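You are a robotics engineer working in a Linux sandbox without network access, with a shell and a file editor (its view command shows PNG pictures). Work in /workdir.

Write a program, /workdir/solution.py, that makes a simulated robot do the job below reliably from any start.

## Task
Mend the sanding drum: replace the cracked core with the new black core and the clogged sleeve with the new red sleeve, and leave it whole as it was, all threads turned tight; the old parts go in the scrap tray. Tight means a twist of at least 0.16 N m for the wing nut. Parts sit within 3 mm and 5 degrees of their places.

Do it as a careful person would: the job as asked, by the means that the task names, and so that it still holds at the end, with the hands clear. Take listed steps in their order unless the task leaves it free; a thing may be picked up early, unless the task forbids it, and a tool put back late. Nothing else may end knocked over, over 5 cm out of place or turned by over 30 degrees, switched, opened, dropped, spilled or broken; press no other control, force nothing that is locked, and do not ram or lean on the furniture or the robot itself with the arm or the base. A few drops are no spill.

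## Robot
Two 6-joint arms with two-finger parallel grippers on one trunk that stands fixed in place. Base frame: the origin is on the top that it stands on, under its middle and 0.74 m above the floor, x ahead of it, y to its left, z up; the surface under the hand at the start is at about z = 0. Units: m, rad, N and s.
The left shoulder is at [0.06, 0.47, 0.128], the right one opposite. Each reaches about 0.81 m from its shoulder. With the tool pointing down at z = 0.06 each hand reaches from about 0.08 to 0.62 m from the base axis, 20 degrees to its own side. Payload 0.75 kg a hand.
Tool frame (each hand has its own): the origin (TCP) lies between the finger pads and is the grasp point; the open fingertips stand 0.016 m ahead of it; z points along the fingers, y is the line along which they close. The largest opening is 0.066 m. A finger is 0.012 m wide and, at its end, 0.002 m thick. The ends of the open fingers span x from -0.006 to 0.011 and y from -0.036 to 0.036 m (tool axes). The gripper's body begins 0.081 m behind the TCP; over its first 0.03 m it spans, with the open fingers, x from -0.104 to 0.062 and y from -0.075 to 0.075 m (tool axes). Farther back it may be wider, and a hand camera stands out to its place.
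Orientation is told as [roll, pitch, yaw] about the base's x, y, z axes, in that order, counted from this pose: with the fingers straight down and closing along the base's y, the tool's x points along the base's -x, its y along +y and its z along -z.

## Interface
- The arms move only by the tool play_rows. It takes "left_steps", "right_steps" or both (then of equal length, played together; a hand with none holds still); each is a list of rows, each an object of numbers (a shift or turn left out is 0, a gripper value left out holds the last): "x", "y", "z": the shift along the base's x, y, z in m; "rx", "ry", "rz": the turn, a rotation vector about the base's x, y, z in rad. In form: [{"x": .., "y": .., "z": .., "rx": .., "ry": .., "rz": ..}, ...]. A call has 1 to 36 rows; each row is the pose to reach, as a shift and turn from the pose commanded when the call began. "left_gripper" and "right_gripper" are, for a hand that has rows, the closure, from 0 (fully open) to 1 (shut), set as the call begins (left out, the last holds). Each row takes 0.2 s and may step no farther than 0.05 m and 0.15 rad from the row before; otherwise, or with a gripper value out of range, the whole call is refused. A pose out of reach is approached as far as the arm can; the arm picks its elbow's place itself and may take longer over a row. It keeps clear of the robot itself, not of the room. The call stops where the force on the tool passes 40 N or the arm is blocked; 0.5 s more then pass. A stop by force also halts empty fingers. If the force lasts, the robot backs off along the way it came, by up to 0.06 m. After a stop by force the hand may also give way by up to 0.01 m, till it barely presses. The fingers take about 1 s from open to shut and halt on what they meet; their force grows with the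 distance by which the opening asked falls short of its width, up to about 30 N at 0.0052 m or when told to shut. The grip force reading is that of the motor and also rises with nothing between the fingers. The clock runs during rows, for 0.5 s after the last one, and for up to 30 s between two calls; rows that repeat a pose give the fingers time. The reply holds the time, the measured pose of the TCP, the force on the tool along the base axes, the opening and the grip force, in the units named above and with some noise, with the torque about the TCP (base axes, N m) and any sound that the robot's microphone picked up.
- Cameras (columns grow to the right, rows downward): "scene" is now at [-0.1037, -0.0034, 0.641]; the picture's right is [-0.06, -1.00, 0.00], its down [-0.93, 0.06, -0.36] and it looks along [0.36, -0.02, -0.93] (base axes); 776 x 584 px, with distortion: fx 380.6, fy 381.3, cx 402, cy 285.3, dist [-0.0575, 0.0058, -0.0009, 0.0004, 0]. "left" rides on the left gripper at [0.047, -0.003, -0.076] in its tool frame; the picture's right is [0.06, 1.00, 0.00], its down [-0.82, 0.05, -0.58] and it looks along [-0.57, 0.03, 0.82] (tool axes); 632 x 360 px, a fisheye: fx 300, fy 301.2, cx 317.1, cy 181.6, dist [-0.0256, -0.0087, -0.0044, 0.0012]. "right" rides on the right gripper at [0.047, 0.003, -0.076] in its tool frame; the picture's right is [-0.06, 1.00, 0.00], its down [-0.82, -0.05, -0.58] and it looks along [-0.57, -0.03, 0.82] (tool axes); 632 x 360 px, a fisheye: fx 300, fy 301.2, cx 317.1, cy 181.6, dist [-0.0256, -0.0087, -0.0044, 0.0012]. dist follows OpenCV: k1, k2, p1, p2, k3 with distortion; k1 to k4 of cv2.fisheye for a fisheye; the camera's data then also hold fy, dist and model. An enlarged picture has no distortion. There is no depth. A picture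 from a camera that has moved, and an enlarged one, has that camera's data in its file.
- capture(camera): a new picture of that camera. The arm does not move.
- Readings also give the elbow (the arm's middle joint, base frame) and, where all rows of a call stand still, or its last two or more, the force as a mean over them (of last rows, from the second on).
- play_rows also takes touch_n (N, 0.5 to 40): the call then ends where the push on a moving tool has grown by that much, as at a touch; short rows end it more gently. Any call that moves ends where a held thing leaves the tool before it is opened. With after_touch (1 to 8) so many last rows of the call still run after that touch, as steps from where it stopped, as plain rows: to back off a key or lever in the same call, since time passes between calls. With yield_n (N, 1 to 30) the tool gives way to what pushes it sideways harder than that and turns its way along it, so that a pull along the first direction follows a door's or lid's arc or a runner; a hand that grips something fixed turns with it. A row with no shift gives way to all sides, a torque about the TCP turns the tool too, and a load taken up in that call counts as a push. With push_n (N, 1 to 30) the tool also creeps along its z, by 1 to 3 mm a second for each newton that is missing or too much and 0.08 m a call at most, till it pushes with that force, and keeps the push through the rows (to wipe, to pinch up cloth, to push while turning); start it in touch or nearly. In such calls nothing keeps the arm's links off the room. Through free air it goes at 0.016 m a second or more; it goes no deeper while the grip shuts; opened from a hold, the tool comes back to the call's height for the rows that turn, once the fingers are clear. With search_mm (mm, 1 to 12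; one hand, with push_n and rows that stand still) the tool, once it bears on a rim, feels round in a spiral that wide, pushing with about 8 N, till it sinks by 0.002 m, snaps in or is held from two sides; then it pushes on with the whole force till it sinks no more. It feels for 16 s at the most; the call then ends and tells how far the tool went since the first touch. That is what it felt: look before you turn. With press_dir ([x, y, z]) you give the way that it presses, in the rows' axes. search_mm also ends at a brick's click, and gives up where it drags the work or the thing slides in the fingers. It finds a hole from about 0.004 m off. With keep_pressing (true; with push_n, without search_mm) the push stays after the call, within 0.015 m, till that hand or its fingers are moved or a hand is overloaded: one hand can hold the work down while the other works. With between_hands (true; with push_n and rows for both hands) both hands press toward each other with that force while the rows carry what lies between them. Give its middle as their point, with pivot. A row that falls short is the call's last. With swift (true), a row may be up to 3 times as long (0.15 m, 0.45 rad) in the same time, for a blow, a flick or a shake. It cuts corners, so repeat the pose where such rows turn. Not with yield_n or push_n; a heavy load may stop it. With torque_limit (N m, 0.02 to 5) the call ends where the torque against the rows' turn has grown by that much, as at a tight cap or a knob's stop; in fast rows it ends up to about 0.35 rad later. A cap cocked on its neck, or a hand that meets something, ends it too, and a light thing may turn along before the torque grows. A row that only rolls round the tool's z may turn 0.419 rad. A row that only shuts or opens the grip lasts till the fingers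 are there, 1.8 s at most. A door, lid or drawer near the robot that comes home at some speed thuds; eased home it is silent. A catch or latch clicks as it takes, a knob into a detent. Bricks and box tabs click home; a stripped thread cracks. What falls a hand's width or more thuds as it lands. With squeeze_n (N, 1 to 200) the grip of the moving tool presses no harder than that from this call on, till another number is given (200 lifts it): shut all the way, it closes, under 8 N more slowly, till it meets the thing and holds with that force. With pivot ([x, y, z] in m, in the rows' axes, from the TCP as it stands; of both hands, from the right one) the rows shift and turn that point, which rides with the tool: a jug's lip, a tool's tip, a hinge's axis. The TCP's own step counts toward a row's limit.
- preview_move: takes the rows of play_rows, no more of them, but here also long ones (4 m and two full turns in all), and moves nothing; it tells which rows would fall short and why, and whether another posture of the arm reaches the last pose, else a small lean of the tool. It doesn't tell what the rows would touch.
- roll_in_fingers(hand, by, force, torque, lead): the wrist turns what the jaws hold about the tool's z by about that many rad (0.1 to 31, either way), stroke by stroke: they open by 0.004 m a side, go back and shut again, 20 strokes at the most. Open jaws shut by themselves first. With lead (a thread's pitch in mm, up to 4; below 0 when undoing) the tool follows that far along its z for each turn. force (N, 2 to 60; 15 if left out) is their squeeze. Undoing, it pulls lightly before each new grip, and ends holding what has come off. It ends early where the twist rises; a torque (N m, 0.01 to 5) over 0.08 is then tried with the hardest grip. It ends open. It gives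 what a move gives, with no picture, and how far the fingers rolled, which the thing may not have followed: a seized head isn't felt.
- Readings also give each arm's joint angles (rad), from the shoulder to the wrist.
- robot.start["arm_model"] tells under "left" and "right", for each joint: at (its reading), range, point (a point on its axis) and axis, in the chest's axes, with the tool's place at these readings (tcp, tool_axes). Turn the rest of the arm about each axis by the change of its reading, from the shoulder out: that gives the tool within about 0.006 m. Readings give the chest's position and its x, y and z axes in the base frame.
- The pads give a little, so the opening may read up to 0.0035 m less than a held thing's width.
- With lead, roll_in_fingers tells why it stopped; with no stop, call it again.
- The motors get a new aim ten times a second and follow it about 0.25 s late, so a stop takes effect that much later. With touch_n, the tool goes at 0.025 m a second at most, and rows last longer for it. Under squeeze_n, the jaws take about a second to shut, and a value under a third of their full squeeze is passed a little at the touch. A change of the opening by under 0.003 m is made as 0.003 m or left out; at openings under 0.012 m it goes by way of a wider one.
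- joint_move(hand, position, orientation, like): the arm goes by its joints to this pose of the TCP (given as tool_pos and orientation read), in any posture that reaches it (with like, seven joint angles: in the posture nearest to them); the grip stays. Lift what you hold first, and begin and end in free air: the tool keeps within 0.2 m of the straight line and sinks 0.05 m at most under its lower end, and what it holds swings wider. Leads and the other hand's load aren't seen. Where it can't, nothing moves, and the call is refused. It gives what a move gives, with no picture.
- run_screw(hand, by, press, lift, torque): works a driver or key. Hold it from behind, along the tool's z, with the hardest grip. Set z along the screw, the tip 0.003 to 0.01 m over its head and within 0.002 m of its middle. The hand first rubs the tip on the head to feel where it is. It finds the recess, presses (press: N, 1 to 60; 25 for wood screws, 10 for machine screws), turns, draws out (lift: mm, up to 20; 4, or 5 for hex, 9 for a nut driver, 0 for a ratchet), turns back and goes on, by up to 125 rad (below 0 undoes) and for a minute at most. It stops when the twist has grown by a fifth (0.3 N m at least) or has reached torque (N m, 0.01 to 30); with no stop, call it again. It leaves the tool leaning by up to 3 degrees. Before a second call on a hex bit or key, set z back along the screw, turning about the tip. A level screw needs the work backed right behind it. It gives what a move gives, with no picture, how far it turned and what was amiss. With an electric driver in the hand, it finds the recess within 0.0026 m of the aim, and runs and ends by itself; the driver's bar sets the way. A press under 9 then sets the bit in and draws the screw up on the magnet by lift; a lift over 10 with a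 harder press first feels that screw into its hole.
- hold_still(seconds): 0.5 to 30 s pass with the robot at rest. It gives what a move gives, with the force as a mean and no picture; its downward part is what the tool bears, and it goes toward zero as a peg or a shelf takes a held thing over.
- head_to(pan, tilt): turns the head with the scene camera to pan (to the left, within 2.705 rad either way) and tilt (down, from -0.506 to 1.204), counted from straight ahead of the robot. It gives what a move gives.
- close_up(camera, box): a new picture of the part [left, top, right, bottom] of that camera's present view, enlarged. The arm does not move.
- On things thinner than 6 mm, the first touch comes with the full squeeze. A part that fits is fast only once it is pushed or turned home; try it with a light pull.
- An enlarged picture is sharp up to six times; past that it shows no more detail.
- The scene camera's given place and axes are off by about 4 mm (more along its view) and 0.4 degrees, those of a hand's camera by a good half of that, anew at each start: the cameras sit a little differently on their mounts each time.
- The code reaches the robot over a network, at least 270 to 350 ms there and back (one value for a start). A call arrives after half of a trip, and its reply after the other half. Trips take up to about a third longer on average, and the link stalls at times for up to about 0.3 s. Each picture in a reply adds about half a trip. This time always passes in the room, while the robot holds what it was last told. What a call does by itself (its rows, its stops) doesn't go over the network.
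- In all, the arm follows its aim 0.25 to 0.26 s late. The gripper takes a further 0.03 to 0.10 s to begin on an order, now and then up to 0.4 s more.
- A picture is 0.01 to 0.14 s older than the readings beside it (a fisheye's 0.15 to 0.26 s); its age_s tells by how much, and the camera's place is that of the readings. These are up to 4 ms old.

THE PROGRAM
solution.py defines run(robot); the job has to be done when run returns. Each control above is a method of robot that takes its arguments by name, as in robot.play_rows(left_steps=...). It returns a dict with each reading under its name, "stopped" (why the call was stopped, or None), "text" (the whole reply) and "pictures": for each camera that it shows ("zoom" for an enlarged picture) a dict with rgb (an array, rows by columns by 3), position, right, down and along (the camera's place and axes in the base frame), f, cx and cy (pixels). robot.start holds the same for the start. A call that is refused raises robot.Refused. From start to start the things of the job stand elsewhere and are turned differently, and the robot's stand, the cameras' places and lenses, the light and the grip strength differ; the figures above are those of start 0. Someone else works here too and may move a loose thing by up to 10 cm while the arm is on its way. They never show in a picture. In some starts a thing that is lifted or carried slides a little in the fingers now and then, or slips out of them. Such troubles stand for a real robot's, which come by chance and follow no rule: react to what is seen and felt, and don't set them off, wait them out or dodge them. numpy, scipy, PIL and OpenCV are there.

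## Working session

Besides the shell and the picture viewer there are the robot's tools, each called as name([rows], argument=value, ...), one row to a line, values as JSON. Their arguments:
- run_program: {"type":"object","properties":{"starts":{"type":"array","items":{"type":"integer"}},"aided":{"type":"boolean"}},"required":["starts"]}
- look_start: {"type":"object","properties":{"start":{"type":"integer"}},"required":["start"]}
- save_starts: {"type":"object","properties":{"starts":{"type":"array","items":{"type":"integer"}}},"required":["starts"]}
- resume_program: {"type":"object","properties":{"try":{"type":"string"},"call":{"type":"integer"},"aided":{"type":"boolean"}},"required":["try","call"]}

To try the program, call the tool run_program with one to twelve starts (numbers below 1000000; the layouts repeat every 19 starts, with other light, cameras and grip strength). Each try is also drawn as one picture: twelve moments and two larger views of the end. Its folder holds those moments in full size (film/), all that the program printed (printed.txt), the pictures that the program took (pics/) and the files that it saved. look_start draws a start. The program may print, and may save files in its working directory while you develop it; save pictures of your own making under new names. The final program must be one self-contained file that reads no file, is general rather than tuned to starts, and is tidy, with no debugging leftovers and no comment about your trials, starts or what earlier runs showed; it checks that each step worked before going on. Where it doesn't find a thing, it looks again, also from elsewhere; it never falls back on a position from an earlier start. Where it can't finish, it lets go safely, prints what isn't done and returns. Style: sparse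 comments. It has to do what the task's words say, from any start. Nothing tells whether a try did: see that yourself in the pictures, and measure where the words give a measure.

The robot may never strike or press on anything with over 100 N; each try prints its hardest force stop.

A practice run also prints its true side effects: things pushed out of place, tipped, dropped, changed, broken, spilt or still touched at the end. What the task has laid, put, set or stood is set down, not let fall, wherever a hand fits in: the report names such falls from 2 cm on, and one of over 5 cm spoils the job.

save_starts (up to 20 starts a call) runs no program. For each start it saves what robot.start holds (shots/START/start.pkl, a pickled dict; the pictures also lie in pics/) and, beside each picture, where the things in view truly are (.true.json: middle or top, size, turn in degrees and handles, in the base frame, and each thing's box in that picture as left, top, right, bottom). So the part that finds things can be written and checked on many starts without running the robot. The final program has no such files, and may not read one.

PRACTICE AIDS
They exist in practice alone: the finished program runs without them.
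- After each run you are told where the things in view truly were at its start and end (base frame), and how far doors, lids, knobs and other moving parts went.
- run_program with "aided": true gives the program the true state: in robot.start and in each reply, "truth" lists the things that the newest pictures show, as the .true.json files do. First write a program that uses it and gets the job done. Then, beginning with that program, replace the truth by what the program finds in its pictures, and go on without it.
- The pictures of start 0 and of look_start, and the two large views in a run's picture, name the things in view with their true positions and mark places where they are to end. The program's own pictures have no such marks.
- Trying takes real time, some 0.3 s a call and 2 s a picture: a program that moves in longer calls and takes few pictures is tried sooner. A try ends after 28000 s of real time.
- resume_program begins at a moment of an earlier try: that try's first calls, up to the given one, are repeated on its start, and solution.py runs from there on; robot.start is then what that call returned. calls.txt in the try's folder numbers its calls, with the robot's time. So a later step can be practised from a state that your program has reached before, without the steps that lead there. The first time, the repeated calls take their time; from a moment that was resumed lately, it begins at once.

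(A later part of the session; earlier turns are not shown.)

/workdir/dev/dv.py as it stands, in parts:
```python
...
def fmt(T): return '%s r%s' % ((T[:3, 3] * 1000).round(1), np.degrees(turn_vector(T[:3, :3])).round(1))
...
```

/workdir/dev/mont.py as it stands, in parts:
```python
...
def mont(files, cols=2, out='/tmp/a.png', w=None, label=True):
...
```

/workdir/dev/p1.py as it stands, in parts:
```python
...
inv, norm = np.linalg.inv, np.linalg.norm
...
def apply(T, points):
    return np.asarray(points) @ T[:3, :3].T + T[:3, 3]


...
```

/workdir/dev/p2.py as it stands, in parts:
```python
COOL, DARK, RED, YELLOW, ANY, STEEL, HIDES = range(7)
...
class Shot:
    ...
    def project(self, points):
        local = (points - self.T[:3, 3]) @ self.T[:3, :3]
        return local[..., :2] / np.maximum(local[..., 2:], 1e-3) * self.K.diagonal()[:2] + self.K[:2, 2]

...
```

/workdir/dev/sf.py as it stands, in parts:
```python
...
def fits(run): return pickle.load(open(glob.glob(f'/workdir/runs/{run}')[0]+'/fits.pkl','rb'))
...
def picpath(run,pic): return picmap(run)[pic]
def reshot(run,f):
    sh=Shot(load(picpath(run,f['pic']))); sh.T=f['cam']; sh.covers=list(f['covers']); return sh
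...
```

```bash
cd /workdir/dev; cat dv.py e13.py tl.py sf.py mont.py
```

```text
import pickle, time, os, traceback, sys
np.set_printoptions(precision=4, suppress=True, linewidth=220)
ALIAS = {'washer': 'clamp washer', 'stand': 'guide wheel', 'tray': 'scrap tray'}
class Spy:
    def __init__(s, robot, n=0): s.r = robot; s.start = robot.start; s.Refused = robot.Refused; s.n = n; s.log = []; s.truth = robot.start.get('truth'); s.fits = []; s.out = open('trace.txt', 'w'); s.t = 0; s.pic = None
    def say(s, *a): print(s.n, '%.0fs' % s.t, *a, file=s.out, flush=True)
    def __getattr__(s, name):
        def f(**kw):
            r = getattr(s.r, name)(**kw); s.n += 1; s.t = r.get('time', s.t)
            if 'truth' in r: s.truth = r['truth']
            if r.get('pictures'): s.pic = s.n
            if r.get('stopped'): s.say('   STOP', r['stopped'][:130])
            if r.get('sound'): s.say('   SOUND', r['sound'])
            s.log.append((s.n, name, kw, {k: v for k, v in r.items() if k not in ('pictures', 'text')})); return r
        return f
    def thing(s, name):
        for o in s.truth or []:
            if o['name'] == ALIAS.get(name, name) and 'centre' in o: return o
    def tr(s, *names): return ' | '.join('%s %s y%s t%s' % (n, (np.array(o['centre']) * 1000).round().astype(int), o['yaw'], o['tilt']) for n in names for o in [s.thing(n)] if o)
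def fmt(T): return '%s r%s' % ((T[:3, 3] * 1000).round(1), np.degrees(turn_vector(T[:3, :3])).round(1))
def instrument(b, job):
    fit = Shot.fit
    def spy_fit(shot, shape, guess, spread, reach=0):
        T, q = fit(shot, shape, guess, spread, reach); who = sys._getframe(1).f_code.co_name
        b.fits.append(dict(pic=b.pic, who=who, cam=shot.T, covers=list(shot.covers), shape=shape, guess=guess, spread=spread, reach=reach, T=T, q=q, truth=b.truth))
        if who not in ('find', '<listcomp>', '<genexpr>'): b.say('    fit', who, 'q%.2f' % q, fmt(T), 'd', (gap(guess, T)[:3] * 1000).round(1))
        return T, q
    Shot.fit = spy_fit
    def wrap_method(cls, name, after=None):
        f = getattr(cls, name)
        def g(self, *a, **k):
            if cls is Job and name in ('carry', 'loosen', 'tighten', 'mend_step'):
                pickle.dump((b.n, [{k: v for k, v in o.__dict__.items() if k not in ('robot', 'reply', 'hands', 'chain')} for o in [self] + self.hands]), open('cp%d.pkl' % b.n, 'wb'))
                b.say('STEP', name, *a)
            r = f(self, *a, **k)
            if after: b.say(' ', name, after(self, a, r))
            return r
        setattr(cls, name, g)
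    state = lambda h: '%s %s F%s w%.4f %s' % (h.side[0], fmt(h.where() @ h.held) if h.load else (h.where()[:3, 3] * 1000).round(1), h.reading('force'), h.reading('grip_width'), b.tr(h.load) if h.load else '')
    for n in ('carry', 'loosen', 'tighten'): wrap_method(Job, n, lambda j, a, r: b.tr(a[0] if a and isinstance(a[0], str) else 'wing nut'))
    wrap_method(Job, 'plan', lambda j, a, r: '%s yaw %.2f tilt %.2f' % (r[0].side, r[1], r[2]))
    wrap_method(Job, 'pick', lambda j, a, r: state(a[0]))
    wrap_method(Job, 'see_stand', lambda j, a, r: '%s %s off %s nut z%.1f yaw %.0f  %s' % (a[0].side[0], fmt(a[0].stand), (a[0].offsets * 1000).round(), j.nut[2, 3] * 1000, np.degrees(wrap(heading(a[0].stand @ j.nut) - np.pi / 2, np.pi)), b.tr('wing nut') if 'wing nut' in j.stack else ''))
    wrap_method(Job, 'see_part', lambda j, a, r: b.tr(a[1]))
    wrap_method(Job, 'see_held', lambda j, a, r: fmt(inv(gripping(a[0].load, np.eye(4), 0, 0) ) ) [:0] + state(a[0]))
    wrap_method(Hand, 'sight_fingers', lambda h, a, r: fmt(h.mount))
    wrap_method(Arm, 'settle', lambda h, a, r: 'miss %s ' % (gap(a[0], h.where())[:3] * 1000).round(1) + state(h))
    rel = Hand.release
    def release(h):
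        if h.load: b.say('  release', state(h))
        rel(h)
    Hand.release = release
MOVES = []
def note(a, q, sense, stop, learn, goal):
    if not stop: MOVES.append(dict(n=a.robot.n, side=a.side, q=a.joints(), want=q - a.offsets, sense=sense, learn=learn, cmd=a.chain.solve(a.command, a.joints()), bias=a.bias.copy(), miss=gap(goal, a.where()), load=a.load, adrift=a.adrift, who=[sys._getframe(k).f_code.co_name for k in (2, 3)], F=a.reading('force')))
Arm.note = note
def dev(robot, todo, resume=None):
    n = 0
    if resume: n, states = pickle.load(open('/workdir/runs/' + resume + '.pkl', 'rb'))
    b = Spy(robot, n); job = Job(b); instrument(b, job)
    if resume:
        for o, d in zip([job] + job.hands, states): o.__dict__.update(d)
    try: todo(job, b)
    except Exception as e: b.say('FAIL', repr(e), [f.name + ':%d' % f.lineno for f in traceback.extract_tb(e.__traceback__)][2:]); print('FAIL', b.n, repr(e))
    pickle.dump(b.log, open('log.pkl', 'wb')); pickle.dump(b.fits, open('fits.pkl', 'wb')); pickle.dump(MOVES, open('moves.pkl', 'wb'))
def run(robot):
    dev(robot, lambda job, b: job.mend())
"""tl.py run a b : list calls"""
from tv import *
run=sys.argv[1]; a,b=int(sys.argv[2]),int(sys.argv[3])
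for n,name,kw,r in pickle.load(open(f'/workdir/runs/{run}/log.pkl','rb')):
    if not a<=n<=b: continue
    side='left' if ('left_steps' in kw or kw.get('hand')=='left' or kw.get('camera')=='left') else 'right'
    if name!='play_rows' and name!='joint_move': print(n,name,{k:v for k,v in kw.items() if k!='box'}); continue
    rows=kw.get(side+'_steps',[]); last=np.array([rows[-1].get(k,0) for k in ('x','y','z','rx','ry','rz')]) if rows else np.zeros(6)
    print(n,'%.0f'%r['time'],name[:4],side[0],len(rows),(last[:3]*1000).round(1),last[3:].round(2),{k.split('_')[-1] if 'grip' in k else k:v for k,v in kw.items() if 'steps' not in k and k not in('position','orientation','like','hand')},'->',(np.array(r[side+'_tool_pos'])*1000).round(1),np.array(r[side+'_orientation']).round(2),'F',r[side+'_force'],'T',r[side+'_torque'][2],'w',r[side+'_grip_width'],r[side+'_finger_force'],(r.get('stopped') or '')[:60],r.get('sound') or '')
"""show fits: sf.py cols width run:pic[,pic] ..."""
from tv import *
def fits(run): return pickle.load(open(glob.glob(f'/workdir/runs/{run}')[0]+'/fits.pkl','rb'))
import functools
@functools.lru_cache(None)
def picmap(run):
    L=pickle.load(open(f'/workdir/runs/{run}/log.pkl','rb')); ids=[x[0] for x in L if x[1] in ('capture','close_up')]
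    f=[p for p in sorted(glob.glob(f'/workdir/runs/{run}/pics/*.png'),key=lambda p:int(p.split('/')[-1].split('_')[0])) if '/000_' not in p]
    return dict(zip(ids[::-1],f[::-1]))
def picpath(run,pic): return picmap(run)[pic]
def reshot(run,f):
    sh=Shot(load(picpath(run,f['pic']))); sh.T=f['cam']; sh.covers=list(f['covers']); return sh
def picture(run,pic,F=None):
    F=[f for f in (F or fits(run)) if f['pic']==pic]; im=None
    best={}
    for f in F:
        k=(f['who'],len(f['shape']),len(f['shape'][0][0]))
        if k not in best or f['q']>best[k]['q']: best[k]=f
    if not F: im=cv2.imread(picpath(run,pic))
    for f in best.values():
        sh=reshot(run,f)
        if im is not None: 
            base=im; a=draw(sh,[(f['shape'],f['T'])],thick=22); b=draw(sh,[]); m=(a!=b).any(2); base[m]=a[m]
        else: im=draw(sh,[(f['shape'],f['T'])],thick=22)
    cv2.putText(im,'%s %d '%(run,pic)+' '.join('%.2f'%f['q'] for f in best.values()),(5,22),0,.7,(255,0,0),2)
    return im
if __name__=='__main__':
    ims=[]
    for a in sys.argv[3:]:
        run,pics=a.split(':'); F=fits(run)
        for p in (sorted({f['pic'] for f in F}) if pics=='all' else map(int,pics.split(','))): ims.append(picture(run,p,F))
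    mont(ims,int(sys.argv[1]),w=int(sys.argv[2]))
import cv2, numpy as np, sys, glob
def mont(files, cols=2, out='/tmp/a.png', w=None, label=True):
    g=[]
    for f in files:
        i=cv2.imread(f) if isinstance(f,str) else f.copy()
        if w: i=cv2.resize(i,(w,int(i.shape[0]*w/i.shape[1])),interpolation=cv2.INTER_AREA)
        if label and isinstance(f,str): cv2.putText(i,f.split('/')[-1],(5,18),0,0.55,(0,255,0),2)
        g.append(i)
    W=max(i.shape[1] for i in g)
    rows=[]
    for k in range(0,len(g),cols):
        r=g[k:k+cols]; H=max(i.shape[0] for i in r)
        row=np.zeros((H,W*cols,3),np.uint8)
        for j,i in enumerate(r): row[:i.shape[0],j*W:j*W+i.shape[1]]=i
        rows.append(row)
    cv2.imwrite(out,np.vstack(rows))
if __name__=='__main__':
    cols=int(sys.argv[1]); w=int(sys.argv[2])
    mont(sys.argv[3:],cols,w=w or None)
```

```bash
cd /workdir/runs; tail -25 021_start5/trace.txt; echo; tail -22 021_start9/trace.txt; echo; tail -18 021_start11/trace.txt
```

```text
87 229s   carry wing nut [104 108  12] y52.0 t0
87 229s STEP carry washer bench
87 229s   plan left yaw -1.15 tilt 0.00
89 232s     fit see_stand q0.97 [254.3  39.6  -0.2] r[-0.1  0.2 -0.5] d [-1.6  0.7 -0.8]
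89 232s   see_stand l [254.9  39.6  -0.2] r[ 0.   0.  -0.4] off [ 13.   1.   1. -18. -42. -18.] nut z144.4 yaw -11  
95 242s   settle miss [ 0.1 -0.2  0.7] l [256.3  36.7 144. ] F[ 1.9 -2.8  1.3] w0.0659 
97 247s   pick l [255.6  37.3 183.9] r[ -0.1  -0.1 -65.8] F[-5.  10.8 -5.7] w0.0499 washer [251  38 190] y-90.0 t0
103 258s   release l [310.6 209.    0. ] r[ -0.   -0.3 -46.5] F[-0.9  0.5 11.8] w0.0491 washer [305 210   6] y-63.0 t0
106 265s   carry washer [305 210   6] y-63.0 t0
106 265s STEP carry clogged sleeve tray
106 265s   plan right yaw 1.21 tilt 0.20
109 274s     fit see_stand q0.87 [251.9  42.7  -1.3] r[ 0.  -0.1  1.7] d [ 0.5  1.4 -2.1]
109 274s   see_stand r [252.7  42.2  -1. ] r[0.  0.  1.5] off [ -0.  -5.  -3.  29. -28.  69.] nut z144.4 yaw -9  
119 290s   settle miss [-0.3 -0.4 -0.6] r [252.9  43.  105.7] F[ 4.6 13.8 -0.6] w0.0659 
121 296s   pick r [251.1  43.9 171.8] r[-0.1 -0.1 69.5] F[ -5.2 -14.2  -5.6] w0.0507 clogged sleeve [249  41 197] y-90.0 t0
123 300s     fit set_down q1.00 [ 184.  -223.3   -4.5] r[-0.1  0.2 66.9] d [ 3.7 -2.3 -4.5]
128 309s   release r [ 193.7 -186.6    2.5] r[ 0.  -0.2 64.4] F[ 0.  -0.4  6.9] w0.0507 clogged sleeve [ 188 -189   29] y-95.0 t0
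131 315s   carry clogged sleeve [ 188 -189   29] y-95.0 t0
131 315s STEP carry cracked core tray
131 315s   plan right yaw 1.21 tilt 0.20
133 318s     fit see_stand q0.91 [252.8  42.4   0.5] r[ 1.2 -0.6  1.5] d [0.1 0.2 1.6]
133 318s   see_stand r [251.2  39.3   0.4] r[0.  0.  1.4] off [ -0.  -4.  -5.  29. -25.  71.] nut z144.4 yaw -9  
143 334s   settle miss [ 0.4  0.4 -0.1] r [252.   40.8 107.8] F[ 3.9 10.1 -0.9] w0.0655 
145 340s    STOP stopped in row 12 (right hand): the held thing left the tool; the commanded pose is now the measured one
145 340s FAIL Mishap('the part has left the fingers') ['mend:908', 'g:947', 'carry:896', 'g:947', 'pick:822', 'go:504']

189 416s   see_part red sleeve [299 209  25] y-87.0 t0
198 429s   settle miss [0.6 0.1 0.1] l [308.8 207.5  31.2] F[-1.4  1.5 -0.8] w0.0659 
200 437s   pick l [304.9 212.  172.2] r[  0.    0.  -46.5] F[-0.9 -1.1 -4.5] w0.0503 red sleeve [298 213 199] y-87.0 t0
202 440s     fit see_held q0.84 [270.7  16.5 173.8] r[  0.5   0.3 -65.5] d [-0.1  0.4  0.3]
202 440s   see_held l [270.7  16.5 173.8] r[  0.5   0.3 -65.5] F[-4.9 13.6 -4.4] w0.0503 red sleeve [264  17 199] y-106.0 t1
202 440s     fit thread_on q1.00 [256.7  39.4  -0.2] r[ 0.1 -0.2  0.5] d [-0.4 -0.8 -0.2]
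208 449s   settle miss [-0.1 -0.8  0.1] l [256.1  38.4 129.9] r[ -0.   -0.1 -65.3] F[  4.7 -10.4   0. ] w0.0503 red sleeve [249  39 156] y-106.0 t0
213 458s   release l [256.7  39.   72.9] r[ -0.2  -0.2 -65.2] F[-0.4  1.9  5.7] w0.0503 red sleeve [250  39  99] y-106.0 t0
216 463s   carry red sleeve [250  40  99] y-106.0 t0
216 463s STEP carry washer stand
216 463s   plan left yaw -1.14 tilt 0.00
218 467s     fit see_part q0.84 [189.7 191.7   4.7] r[  0.    0.  -65.9] d [-0.3  1.7  4.7]
220 469s     fit see_part q0.81 [189.1 191.8   4.4] r[ -0.    0.2 -66.4] d [-0.6  0.1 -0.3]
220 469s   see_part washer [184 189   6] y-89.0 t0
226 478s   settle miss [0.  0.6 0.4] l [190.4 189.7  24.3] F[ 2.1 -3.5 -2.9] w0.0659 
228 486s   pick l [189.9 189.  184.5] r[ -0.4  -0.4 -64.9] F[ 0.9 -1.2 -5.7] w0.0496 washer [185 187 187] y-89.0 t0
230 489s     fit see_held q0.72 [265.8  15.3 178.5] r[  0.3   0.3 -65.3] d [ 0.5  0.5 -1.6]
230 489s   see_held l [265.8  15.3 178.5] r[  0.3   0.3 -65.3] F[ 1.7 -3.4  0.8] w0.0496 washer [260  13 182] y-89.0 t0
230 489s     fit thread_on q1.00 [256.5  39.   -1.4] r[ 0.  -0.   0.5] d [ 0.3 -0.2 -1.3]
233 494s   settle miss [ 0.1 -0.2  0.9] l [256.6  38.8 159.5] r[  0.1  -0.1 -65.4] F[-1.6  4.6 -3.7] w0.0496 washer [251  37 163] y-89.0 t1
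238 502s     fit see_held q0.31 [265.5  16.1 171.1] r[  4.4   6.9 -65.4] d [-3.4  3.3  0.4]
238 502s FAIL Mishap('the washer was not recognised in the fingers') ['mend:908', 'g:947', 'carry:898', 'thread_on:878', 'g:947', 'see_held:859']

67 173s   plan right yaw 3.13 tilt 0.00
69 175s     fit see_stand q0.90 [249.  -62.7  -0.7] r[-0.1 -0.2  1.2] d [-0.7 -0.8 -0.9]
69 175s     fit see_nut q0.56 [248.5 -61.9 144.6] r[  -0.4   -0.3 -105.5] d [0.1 0.5 0.3]
69 175s     fit see_nut q0.60 [248.5 -61.9 144.7] r[  -0.4   -0.4 -134.4] d [0.2 0.5 0.4]
69 175s     fit see_nut q0.80 [248.6 -61.9 144.8] r[  -0.3   -0.4 -147.4] d [0.2 0.5 0.5]
69 175s   see_stand r [248.4 -62.9  -0.5] r[0.  0.  1.3] off [ 13.   2.  -1. -36.   5. -34.] nut z145.5 yaw -57  wing nut [250 -60 158] y-58.0 t0
79 191s   settle miss [ 0.2 -0.1 -1.9] r [246.2 -64.2 164.1] F[3.2 6.8 2.6] w0.0658 
81 195s   pick r [248.5 -61.9 185.1] r[   0.1    0.1 -147.5] F[-0.1  1.  -5.4] w0.0445 wing nut [250 -59 197] y-58.0 t0
87 210s   release r [129.7 -49.4   0.1] r[ 0.1  0.1 66.3] F[-0.7 -1.8  8.3] w0.0445 wing nut [129 -47  12] y155.0 t0
90 216s   carry wing nut [129 -47  12] y155.0 t0
90 216s STEP carry washer bench
90 216s   plan right yaw 1.64 tilt 0.00
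92 219s     fit see_stand q0.95 [249.3 -62.5  -0.2] r[ 0.1 -0.1  1.4] d [0.9 0.4 0.3]
92 219s   see_stand r [249.2 -62.7  -0.1] r[0.  0.  1.4] off [ 13.   2.  -1. -36.   6. -34.] nut z145.5 yaw -57  
98 229s   settle miss [ 0.  -0.2  0.7] r [249. -60. 144.] F[ 1.3  1.2 -0.3] w0.0655 
100 233s   pick r [249.7 -62.3 184.5] r[ 0.  -0.  94.2] F[-0.3  0.4 -4.9] w0.0504 washer [250 -59 191] y-90.0 t1
101 239s    STOP stopped in row 19 (right hand): the held thing left the tool; the commanded pose is now the measured one
101 239s FAIL Mishap('the part has left the fingers') ['mend:908', 'g:947', 'carry:900', 'set_down:835', 'travel:550', 'go:504']
```

```bash
cd /workdir/dev; python3 tl.py 021_start5 130 146; echo; python3 tl.py 021_start11 88 102; echo; python3 tl.py 021_start9 222 239; cat tv.py
```

```text
130 313 play r 13 [  1.3   0.3 180.1] [ 0.02 -0.02 -0.02] {} -> [ 195.2 -195.8  202.9] [-0.04 -0.15  1.21] F [-0.2, 1.1, -4.7] T 0.01 w 0.0608 0.1  
131 315 play r 1 [0. 0. 0.] [0. 0. 0.] {'gripper': 0.0} -> [ 195.3 -195.3  204.5] [-0.04 -0.16  1.21] F [1.7, 4.7, 0.5] T -0.04 w 0.0655 0.1  
132 318 play r 10 [ 39.7 179.9 -23.6] [-0.02  0.01  0.09] {} -> [236.  -14.2 186.3] [-0.04 -0.16  1.29] F [-0.4, 1.2, 3.6] T -0.04 w 0.0655 0.0  
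133 close_up {'camera': 'right'}
134 321 play r 2 [ 0.3  0.5 24.8] [ 0.02 -0.01 -0.01] {} -> [236.2 -13.7 203.7] [-0.04 -0.16  1.29] F [-1.0, -3.6, -1.6] T 0.01 w 0.0655 0.0  
135 322 play r 5 [ 18.9  45.5 -42.9] [ 0.01 -0.01  0.01] {} -> [254.1  32.4 158.4] [-0.04 -0.18  1.3 ] F [3.0, 7.6, 2.5] T -0.02 w 0.0655 0.1  
136 324 play r 2 [  0.4   1.2 -26.8] [-0.03  0.01 -0.01] {} -> [254.5  32.6 138.9] [-0.04 -0.16  1.29] F [0.0, 1.4, 3.4] T 0.02 w 0.0655 0.2  
137 326 play r 4 [ -0.2   0.  -14. ] [-0.   -0.    0.01] {} -> [255.5  33.2 125.3] [-0.04 -0.16  1.29] F [1.0, 1.6, 3.1] T -0.01 w 0.0655 0.1  
138 327 play r 4 [-0.5  0.4 -4.9] [ 0.01 -0.    0.  ] {} -> [254.8  32.3 116.8] [-0.04 -0.16  1.29] F [2.3, 3.9, 2.5] T -0.02 w 0.0655 0.0  
139 329 play r 4 [ -0.    0.  -18.9] [-0.01  0.    0.  ] {} -> [254.8  32.6 101.6] [-0.04 -0.16  1.29] F [1.1, 1.8, 3.0] T 0.03 w 0.0655 0.1  
140 330 play r 2 [ 0.1  0.4 14.1] [ 0.02 -0.01 -0.  ] {} -> [254.2  31.5 100.5] [-0.04 -0.15  1.29] F [-0.2, 0.4, -3.9] T 0.01 w 0.0655 0.0  
141 332 play r 2 [0.4 0.4 1.4] [ 0. -0.  0.] {} -> [254.6  32.6 100.9] [-0.04 -0.16  1.3 ] F [2.7, 9.3, -1.9] T 0.0 w 0.0655 0.1  
142 333 play r 2 [-0.1 -0.2  1.1] [ 0.    0.   -0.01] {} -> [254.6  32.7 101.3] [-0.04 -0.16  1.3 ] F [3.0, 9.1, -2.4] T -0.01 w 0.0655 0.0  
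143 334 play r 2 [-0.3 -0.   1. ] [ 0.  0. -0.] {} -> [254.9  33.  103.2] [-0.04 -0.16  1.28] F [3.9, 10.1, -0.9] T -0.03 w 0.0655 0.1  
144 336 play r 1 [0. 0. 0.] [0. 0. 0.] {'squeeze_n': 15, 'gripper': 1.0} -> [254.9  33.  103.5] [-0.04 -0.17  1.28] F [5.0, 13.3, 0.3] T 0.02 w 0.0452 13.3  
145 340 play r 14 [ 0.1  0.2 83.4] [-0.02  0.01 -0.  ] {} -> [254.8  34.5 186.9] [-0.04 -0.17  1.29] F [2.5, 6.0, 3.9] T 0.01 w 0.0035 0.0 stopped in row 12 (right hand): the held thing left the tool 

88 211 play r 1 [0. 0. 0.] [0. 0. 0.] {'squeeze_n': 200, 'gripper': 0.17575757575757578} -> [131.  -44.1  18.4] [ 0.03 -0.    1.09] F [-0.4, 2.8, 7.2] T -0.01 w 0.0545 0.1  
89 215 play r 14 [ -1.   -0.7 203. ] [ 0.04 -0.    0.02] {} -> [130.6 -44.1 205.5] [ 0.04 -0.    1.1 ] F [-0.2, 1.8, -5.1] T 0.03 w 0.0545 0.2  
90 216 play r 1 [0. 0. 0.] [0. 0. 0.] {'gripper': 0.0} -> [130.8 -44.  206.4] [ 0.04 -0.01  1.1 ] F [-0.2, 1.4, -3.9] T 0.01 w 0.0655 0.1  
91 219 play r 8 [120.5 -45.2 -18.7] [-0.02 -0.02  0.48] {} -> [249.8 -89.7 201.3] [ 0.03 -0.02  1.59] F [0.9, 2.1, 3.3] T -0.01 w 0.0655 0.1  
92 close_up {'camera': 'right'}
93 221 play r 4 [-2.1 33.5 -3.2] [ 0.01 -0.    0.  ] {} -> [247.8 -58.7 194.2] [ 0.03 -0.02  1.59] F [-4.0, -9.3, -4.0] T 0.0 w 0.0655 0.0  
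94 223 play r 2 [  0.5  -2.  -14. ] [-0.01  0.01  0.  ] {} -> [248.  -58.6 183.3] [ 0.03 -0.02  1.59] F [0.5, 2.7, 3.6] T 0.01 w 0.0655 0.1  
95 224 play r 4 [ -0.3   0.3 -13.5] [-0. -0. -0.] {} -> [248.7 -58.7 171.1] [ 0.03 -0.02  1.59] F [1.2, 1.2, 3.6] T 0.01 w 0.0655 0.0  
96 226 play r 4 [ -0.    0.3 -13. ] [ 0.  0. -0.] {} -> [248.4 -58.2 158.2] [ 0.03 -0.02  1.59] F [1.0, 2.1, 3.5] T 0.02 w 0.0655 0.1  
97 228 play r 4 [  0.2   0.2 -13. ] [-0.  0.  0.] {} -> [248.6 -58.  145.3] [ 0.03 -0.02  1.59] F [0.3, 1.7, 4.4] T 0.05 w 0.0655 0.0  
98 229 play r 2 [-0.1 -0.3  6.2] [ 0.01 -0.01 -0.  ] {} -> [248.3 -58.6 145. ] [ 0.03 -0.02  1.59] F [1.3, 1.2, -0.3] T 0.0 w 0.0655 0.1  
99 231 play r 1 [0. 0. 0.] [0. 0. 0.] {'squeeze_n': 15, 'gripper': 1.0} -> [248.4 -58.4 145.1] [ 0.03 -0.02  1.59] F [2.7, 5.8, 2.7] T 0.01 w 0.0504 12.7  
100 233 play r 9 [-0.7 -0.8 71.2] [ 0.02 -0.01  0.01] {} -> [248.8 -58.1 205.8] [ 0.03 -0.02  1.6 ] F [-0.3, 0.4, -4.9] T 0.0 w 0.0504 12.9  
101 239 play r 26 [  86.  -210.3 -141.8] [-0.04  0.11 -2.27] {} -> [ 326.2 -254.5  207.8] [ 0.03  0.03 -0.51] F [1.0, 0.6, 1.1] T 0.03 w 0.0267 0.1 stopped in row 19 (right hand): the held thing left the tool 

222 472 play l 2 [ -0.2   3.7 -14. ] [ 0.01 -0.    0.  ] {} -> [189.  195.5  64.5] [ 0.01  0.03 -1.05] F [0.0, 0.0, 2.3] T -0.06 w 0.0659 0.0  
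223 474 play l 4 [ -0.3  -0.3 -13.3] [-0.  0. -0.] {} -> [189.4 195.2  50. ] [ 0.01  0.04 -1.05] F [0.2, -1.3, 2.7] T 0.03 w 0.0659 0.1  
224 475 play l 4 [ -0.5  -0.  -13.4] [ 0. -0. -0.] {} -> [189.5 195.4  36.6] [ 0.01  0.03 -1.05] F [0.8, -1.4, 3.5] T 0.04 w 0.0659 0.0  
225 477 play l 4 [ -0.2   0.1 -13.4] [ 0. -0. -0.] {} -> [188.8 195.6  23.4] [ 0.01  0.03 -1.05] F [0.7, -0.2, 4.5] T 0.07 w 0.0659 0.1  
226 478 play l 2 [ 1.6 -3.4  8. ] [-0.02 -0.01 -0.  ] {} -> [188.5 196.5  24.8] [ 0.01  0.04 -1.05] F [2.1, -3.5, -2.9] T 0.04 w 0.0659 0.0  
227 480 play l 1 [0. 0. 0.] [0. 0. 0.] {'squeeze_n': 15, 'gripper': 1.0} -> [189.2 196.5  25.4] [ 0.01  0.04 -1.05] F [-1.8, 3.2, 0.0] T 0.02 w 0.05 12.5  
228 486 play l 24 [ -1.5   2.8 184.2] [-0.01 -0.    0.01] {} -> [190.3 194.3 205.5] [ 0.01  0.03 -1.04] F [0.9, -1.2, -5.7] T 0.01 w 0.0496 15.4  
229 489 play l 10 [  76.7 -174.1   -4.4] [ 0. -0. -0.] {} -> [265.4  19.8 201.2] [ 0.01  0.03 -1.05] F [1.7, -3.4, 0.8] T 0.01 w 0.0496 16.1  
230 close_up {'camera': 'left'}
231 492 play l 6 [-10.2  24.1 -10.5] [-0.01  0.   -0.  ] {} -> [254.9  42.6 186. ] [ 0.01  0.03 -1.05] F [5.6, -13.7, 2.6] T -0.01 w 0.0496 15.5  
232 493 play l 2 [ 1.1  0.6 -6.4] [-0. -0. -0.] {} -> [255.6  43.5 179.5] [ 0.01  0.02 -1.05] F [5.6, -12.6, 2.5] T 0.04 w 0.0496 16.0  
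233 494 play l 2 [ 0.7 -2.1 -2.3] [ 0.01  0.   -0.  ] {} -> [256.2  43.5 182.1] [ 0.01  0.02 -1.05] F [-1.6, 4.6, -3.7] T 0.04 w 0.0496 15.6  
234 496 play l 7 [ -0.4   0.1 -29.4] [0.02 0.01 0.  ] {} -> [257.1  42.2 167.9] [ 0.01  0.01 -1.05] F [0.8, -2.5, 14.0] T -0.03 w 0.0488 13.1  
235 498 play l 4 [-0.2 -1.1 -9.6] [-0. -0. -0.] {} -> [257.7  41.  161.5] [ 0.01  0.   -1.06] F [0.5, 0.5, 16.0] T -0.01 w 0.0488 13.4  
236 500 play l 6 [-0.1 -0.1 44.8] [ 0. -0.  0.] {} -> [257.3  43.3 191.7] [ 0.01  0.03 -1.06] F [-3.7, 10.6, -5.4] T -0.03 w 0.0488 13.5  
237 502 play l 3 [ 10.3 -25.1   1.8] [-0.  0.  0.] {} -> [268.6  17.4 193.3] [ 0.01  0.03 -1.05] F [-5.1, 12.2, -6.6] T -0.04 w 0.0488 13.0  
238 close_up {'camera': 'left'}
import json, pickle, glob, sys, time
exec(open('/workdir/dev/p1.py').read()); exec(open('/workdir/dev/p2.py').read()); exec(open('/workdir/dev/p3.py').read()); exec(open('/workdir/dev/p4.py').read()); exec(open('/workdir/dev/p5.py').read())
from mont import mont
from truth import things
np.set_printoptions(precision=4, suppress=True, linewidth=200)
def load(path):
    d = json.load(open(path.replace('.png', '.json'))); d['rgb'] = cv2.imread(path)[:, :, ::-1].copy(); return d
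def draw(shot, items, k=1, box=None, thick=14):
    im = cv2.resize(shot.image[:, :, ::-1].clip(0, 255).astype(np.uint8), None, fx=k, fy=k, interpolation=cv2.INTER_CUBIC)
    for shape, T in items:
        P, N, cue, grp = shot.outline(shape, T)
        if not len(P): continue
        U = shot.project(P); t, ok = shot.edges(U, N, cue, 2)
        for u, a, o in zip(U, t, ok):
            cv2.circle(im, tuple(np.round(((u + .5) * k - .5) * 16).astype(int)), thick, (0, 255, 0) if o and abs(a) < 1.5 else (0, 0, 255), -1, cv2.LINE_AA, 4)
    if box: im = im[box[1] * k:box[3] * k, box[0] * k:box[2] * k]
    return im
def readpose(r, side): return pose(r[side + '_tool_pos'], Rotation.from_euler('xyz', r[side + '_orientation']).as_matrix() @ DOWN)
def defish(pic, f=700):
    K = np.array([[pic['f'], 0, pic['cx']], [0, pic['fy'], pic['cy']], [0, 0, 1.]]); K2 = np.array([[f, 0, 450], [0, f, 350], [0, 0, 1.]])
    m = cv2.fisheye.initUndistortRectifyMap(K, np.array(pic['dist']), np.eye(3), K2, (900, 700), cv2.CV_32FC1)
    return dict(rgb=cv2.remap(pic['rgb'], *m, cv2.INTER_CUBIC), f=f, cx=450, cy=350, **{k: pic[k] for k in ('position', 'right', 'down', 'along')})
def fmt(T): return '%s r%s' % ((T[:3, 3] * 1000).round(1), np.degrees(turn_vector(T[:3, :3])).round(1))
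```

```bash
cd /workdir/dev; python3 sf.py 3 620 021_start9:220,230,238; cat ../runs/021_start5/printed.txt; ls ../runs/021_start5
```

```text
FAIL 145 Mishap('the part has left the fingers')
calls.txt
cp106.pkl
cp131.pkl
cp28.pkl
cp67.pkl
cp87.pkl
film
film.png
fits.pkl
log.pkl
moves.pkl
pics
printed.txt
solution.py
trace.txt
```

View /tmp/a.png

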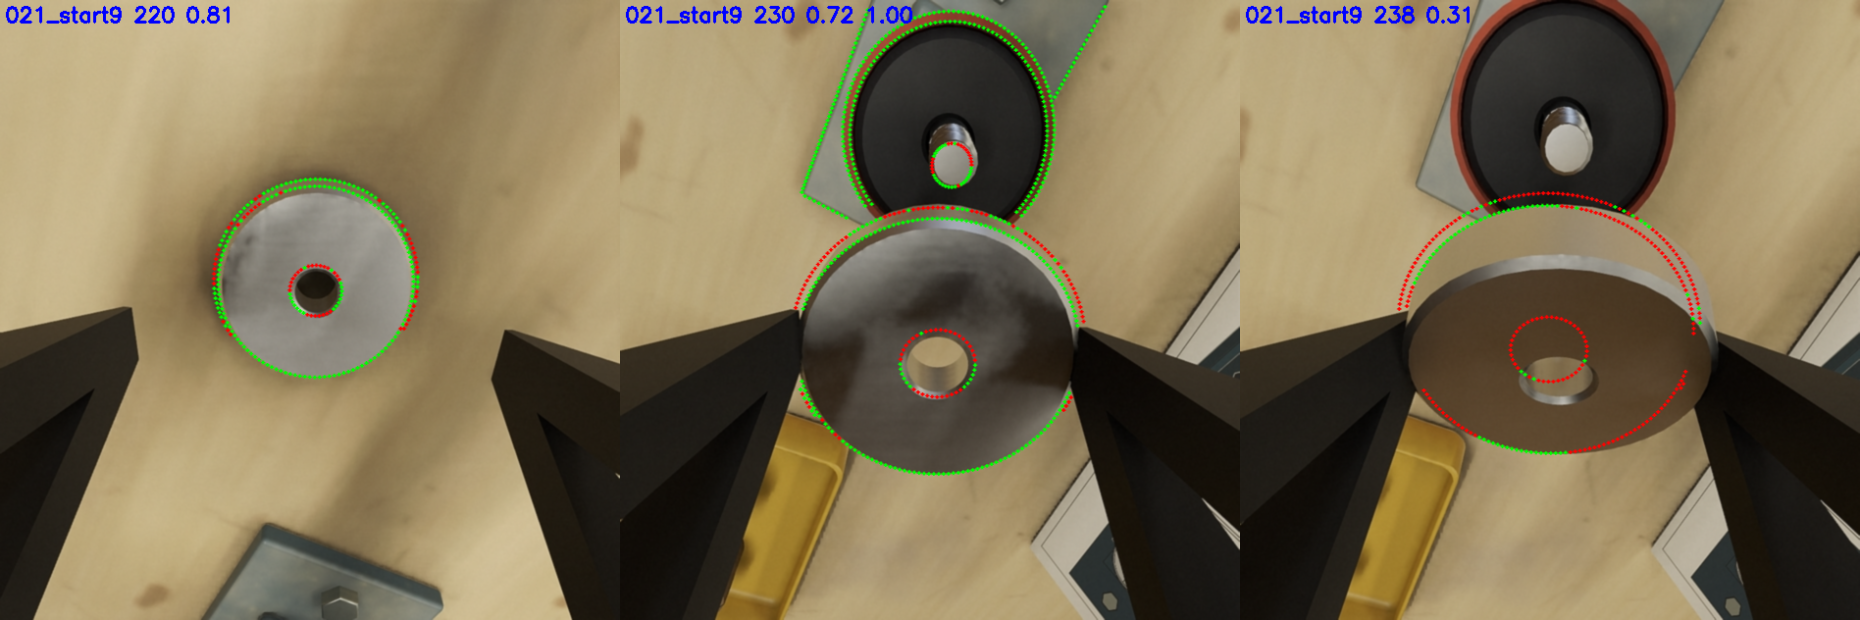

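```bash
cd /workdir/dev; cat > ds.py <<'EOF'
"""dataset of fits"""
from sf import *
ALIAS = {'washer': 'clamp washer', 'stand': 'guide wheel', 'tray': 'scrap tray'}
def tru(f,name):
    for o in f['truth'] or []:
        if o['name']==ALIAS.get(name,name) and 'centre' in o: return o
def which(f):
    sh=f['shape']; h=sh[-1][0][:,2].max(); r=norm(sh[-1][0][:,:2],axis=1).max()
    if len(sh)==5 and abs(h-.0142)<1e-4: return 'wing nut'
    if abs(h-.012)<1e-4: return 'washer'
    if abs(h-.0495)<1e-4: return 'red sleeve' if sh[-1][1]==RED else 'clogged sleeve'
    if abs(h-.05)<1e-4: return 'black core' if sh[-1][1]==DARK else 'cracked core'
    if abs(h-.035)<1e-4: return 'tray'
    return 'stand'
def allfits(pats=('019','020','021')):
    for p in pats:
        for d in sorted(glob.glob(f'/workdir/runs/{p}_start*/fits.pkl')):
            run=d.split('/')[-2]
            for f in fits(run): yield run,f
EOF
python3 - <<'EOF'
import sys; sys.path.insert(0,'/workdir/dev')
from ds import *
ims=[];k=0
for run,f in allfits(('021','020')):
    if which(f)=='washer' and f['who'] in('see_held','see_part'):
        o=tru(f,'washer'); print(run,f['pic'],f['who'],'%.2f'%f['q'],fmt(f['T']),(np.array(o['centre'])*1000-[0,0,6]) if o else None)
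        k+=1
        if f['who']=='see_held' or k%5==0:
            sh=reshot(run,f); c=sh.project(apply(f['T'],[0,0,.008])).astype(int); R=int(sh.K[0,0]*.031/norm(f['T'][:3,3]-sh.T[:3,3]))
            im=cv2.copyMakeBorder(cv2.imread(picpath(run,f['pic'])),300,300,300,300,0)[c[1]+300-R:c[1]+300+R,c[0]+300-R:c[0]+300+R]
            im=cv2.resize(im,(400,400),interpolation=cv2.INTER_CUBIC); cv2.putText(im,'%s %d'%(run,f['pic']),(5,20),0,.6,(0,255,0),2); ims.append(im)
mont(ims[:20],5)
EOF
```

```text
021_start12 212 see_part 0.98 [151.4   9.7   0.2] r[ -0.    0.  -93.1] [153.  11.   0.]
021_start12 214 see_part 0.97 [151.2   9.5   0.4] r[  0.    0.1 -94.4] [153.  11.   0.]
021_start12 225 see_held 1.00 [317.8  19.2 175.7] r[ -0.2  -0.3 -60.3] [318.  19. 176.]
021_start14 222 see_part 0.99 [310.3 309.6   0. ] r[ -0.   -0.  -32.9] [311. 311.   0.]
021_start14 224 see_part 0.98 [310.3 309.6  -0. ] r[ -0.   -0.  -34.2] [311. 311.   0.]
021_start14 234 see_held 0.98 [309.4  64.2 179.8] r[ -0.1  -0.7 -58.3] [312.  66. 180.]
021_start15 210 see_part 0.80 [309.2 110.7   4.6] r[ -0.1   0.1 -84.2] [310. 113.   0.]
021_start15 212 see_part 0.75 [308.9 110.1   3.4] r[ -0.2   0.  -84.8] [310. 113.   0.]
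021_start15 224 see_held 0.66 [205.9  59.5 169.8] r[ -0.7  -0.2 -70.5] [208.  62. 168.]
021_start16 206 see_part 0.96 [190.4 188.9  -0.3] r[   0.1    0.1 -108.6] [187. 187.   0.]
021_start16 208 see_part 0.99 [190.7 188.8  -0.2] r[   0.     0.1 -108.5] [187. 187.   0.]
021_start16 220 see_held 1.00 [317.   68.1 175.9] r[ -0.5  -0.5 -57.8] [314.  67. 176.]
021_start17 210 see_part 0.99 [191.6 268.6  -0.4] r[ -0.    0.  -56.3] [188. 268.   0.]
021_start17 212 see_part 0.97 [191.2 268.4  -0.3] r[ -0.1   0.  -55.7] [188. 268.   0.]
021_start17 222 see_held 0.98 [318.6  68.5 182.4] r[ -0.3  -1.  -57.3] [315.  69. 183.]
021_start2 206 see_part 0.98 [190.5 208.2  -0.2] r[ -0.    0.  -63.1] [188. 205.   0.]
021_start2 208 see_part 0.96 [190.5 208.1  -0.1] r[ -0.1  -0.  -63.8] [188. 205.   0.]
021_start2 218 see_held 0.95 [317.5  71.2 179.4] r[ -0.3  -0.6 -58.1] [314.  68. 180.]
021_start6 207 see_part 0.96 [ 151.1 -188.9    0.3] r[-0.  -0.  57.7] [ 148. -185.    0.]
021_start6 209 see_part 0.98 [ 151.1 -189.1    0.2] r[-0.1 -0.1 56.9] [ 148. -185.    0.]
021_start6 219 see_held 1.00 [266.9 -41.3 182.7] r[-0.1 -0.4 65.3] [263. -38. 182.]
021_start9 218 see_part 0.84 [189.7 191.7   4.7] r[  0.    0.  -65.9] [184. 189.   0.]
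021_start9 220 see_part 0.81 [189.1 191.8   4.4] r[ -0.    0.2 -66.4] [184. 189.   0.]
021_start9 230 see_held 0.72 [265.8  15.3 178.5] r[  0.3   0.3 -65.3] [260.  13. 176.]
021_start9 238 see_held 0.31 [265.5  16.1 171.1] r[  4.4   6.9 -65.4] [261.  15. 178.]
020_start0 209 see_part 0.92 [ 250.3 -127.8    0.7] r[  0.1  -0.  -68.2] [ 254. -130.    0.]
020_start0 211 see_part 0.94 [ 250.3 -128.     0.5] r[  0.1  -0.  -69.6] [ 254. -130.    0.]
020_start0 221 see_held 0.99 [199.7  20.6 173.6] r[ 0.4  0.3 87.4] [202.  21. 173.]
020_start13 211 see_part 0.93 [ 370.9 -149.7   -0.3] r[-0.1  0.  45.8] [ 369. -150.    0.]
020_start13 213 see_part 0.97 [ 371.1 -149.2   -0.1] r[-0.1  0.  44.6] [ 369. -150.    0.]
020_start13 223 see_held 0.99 [323.6 -22.3 170.9] r[ -0.3   0.4 -23.4] [322. -22. 171.]
020_start3 218 see_part 0.73 [269.6  91.4   4.8] r[  0.1  -0.  -88.5] [266.  84.   0.]
020_start3 220 see_part 0.78 [269.5  91.2   5.5] r[  0.1   0.1 -88.6] [266.  84.   0.]
020_start3 230 see_held 0.66 [159.6  65.8 169.8] r[  0.    0.7 -76. ] [156.  60. 167.]
020_start4 225 see_part 0.98 [110.5 269.   -0.7] r[  0.    0.  -77.2] [112. 272.   0.]
020_start4 227 see_part 1.00 [110.4 269.2  -0.6] r[ -0.   -0.  -77.4] [112. 272.   0.]
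020_start4 237 see_held 0.98 [204.5  57.3 175.1] r[ -0.4  -0.5 -70.5] [209.  62. 176.]
020_start8 203 see_part 0.95 [ 190.6 -168.3    0.8] r[-0.   0.  52.1] [ 190. -169.    0.]
020_start8 205 see_part 0.98 [ 190.5 -168.     0.4] r[-0.1 -0.  53.2] [ 190. -169.    0.]
020_start8 215 see_held 0.96 [312.6 -34.6 179.1] r[ 0.5 -0.7 59.5] [313. -36. 179.]
```

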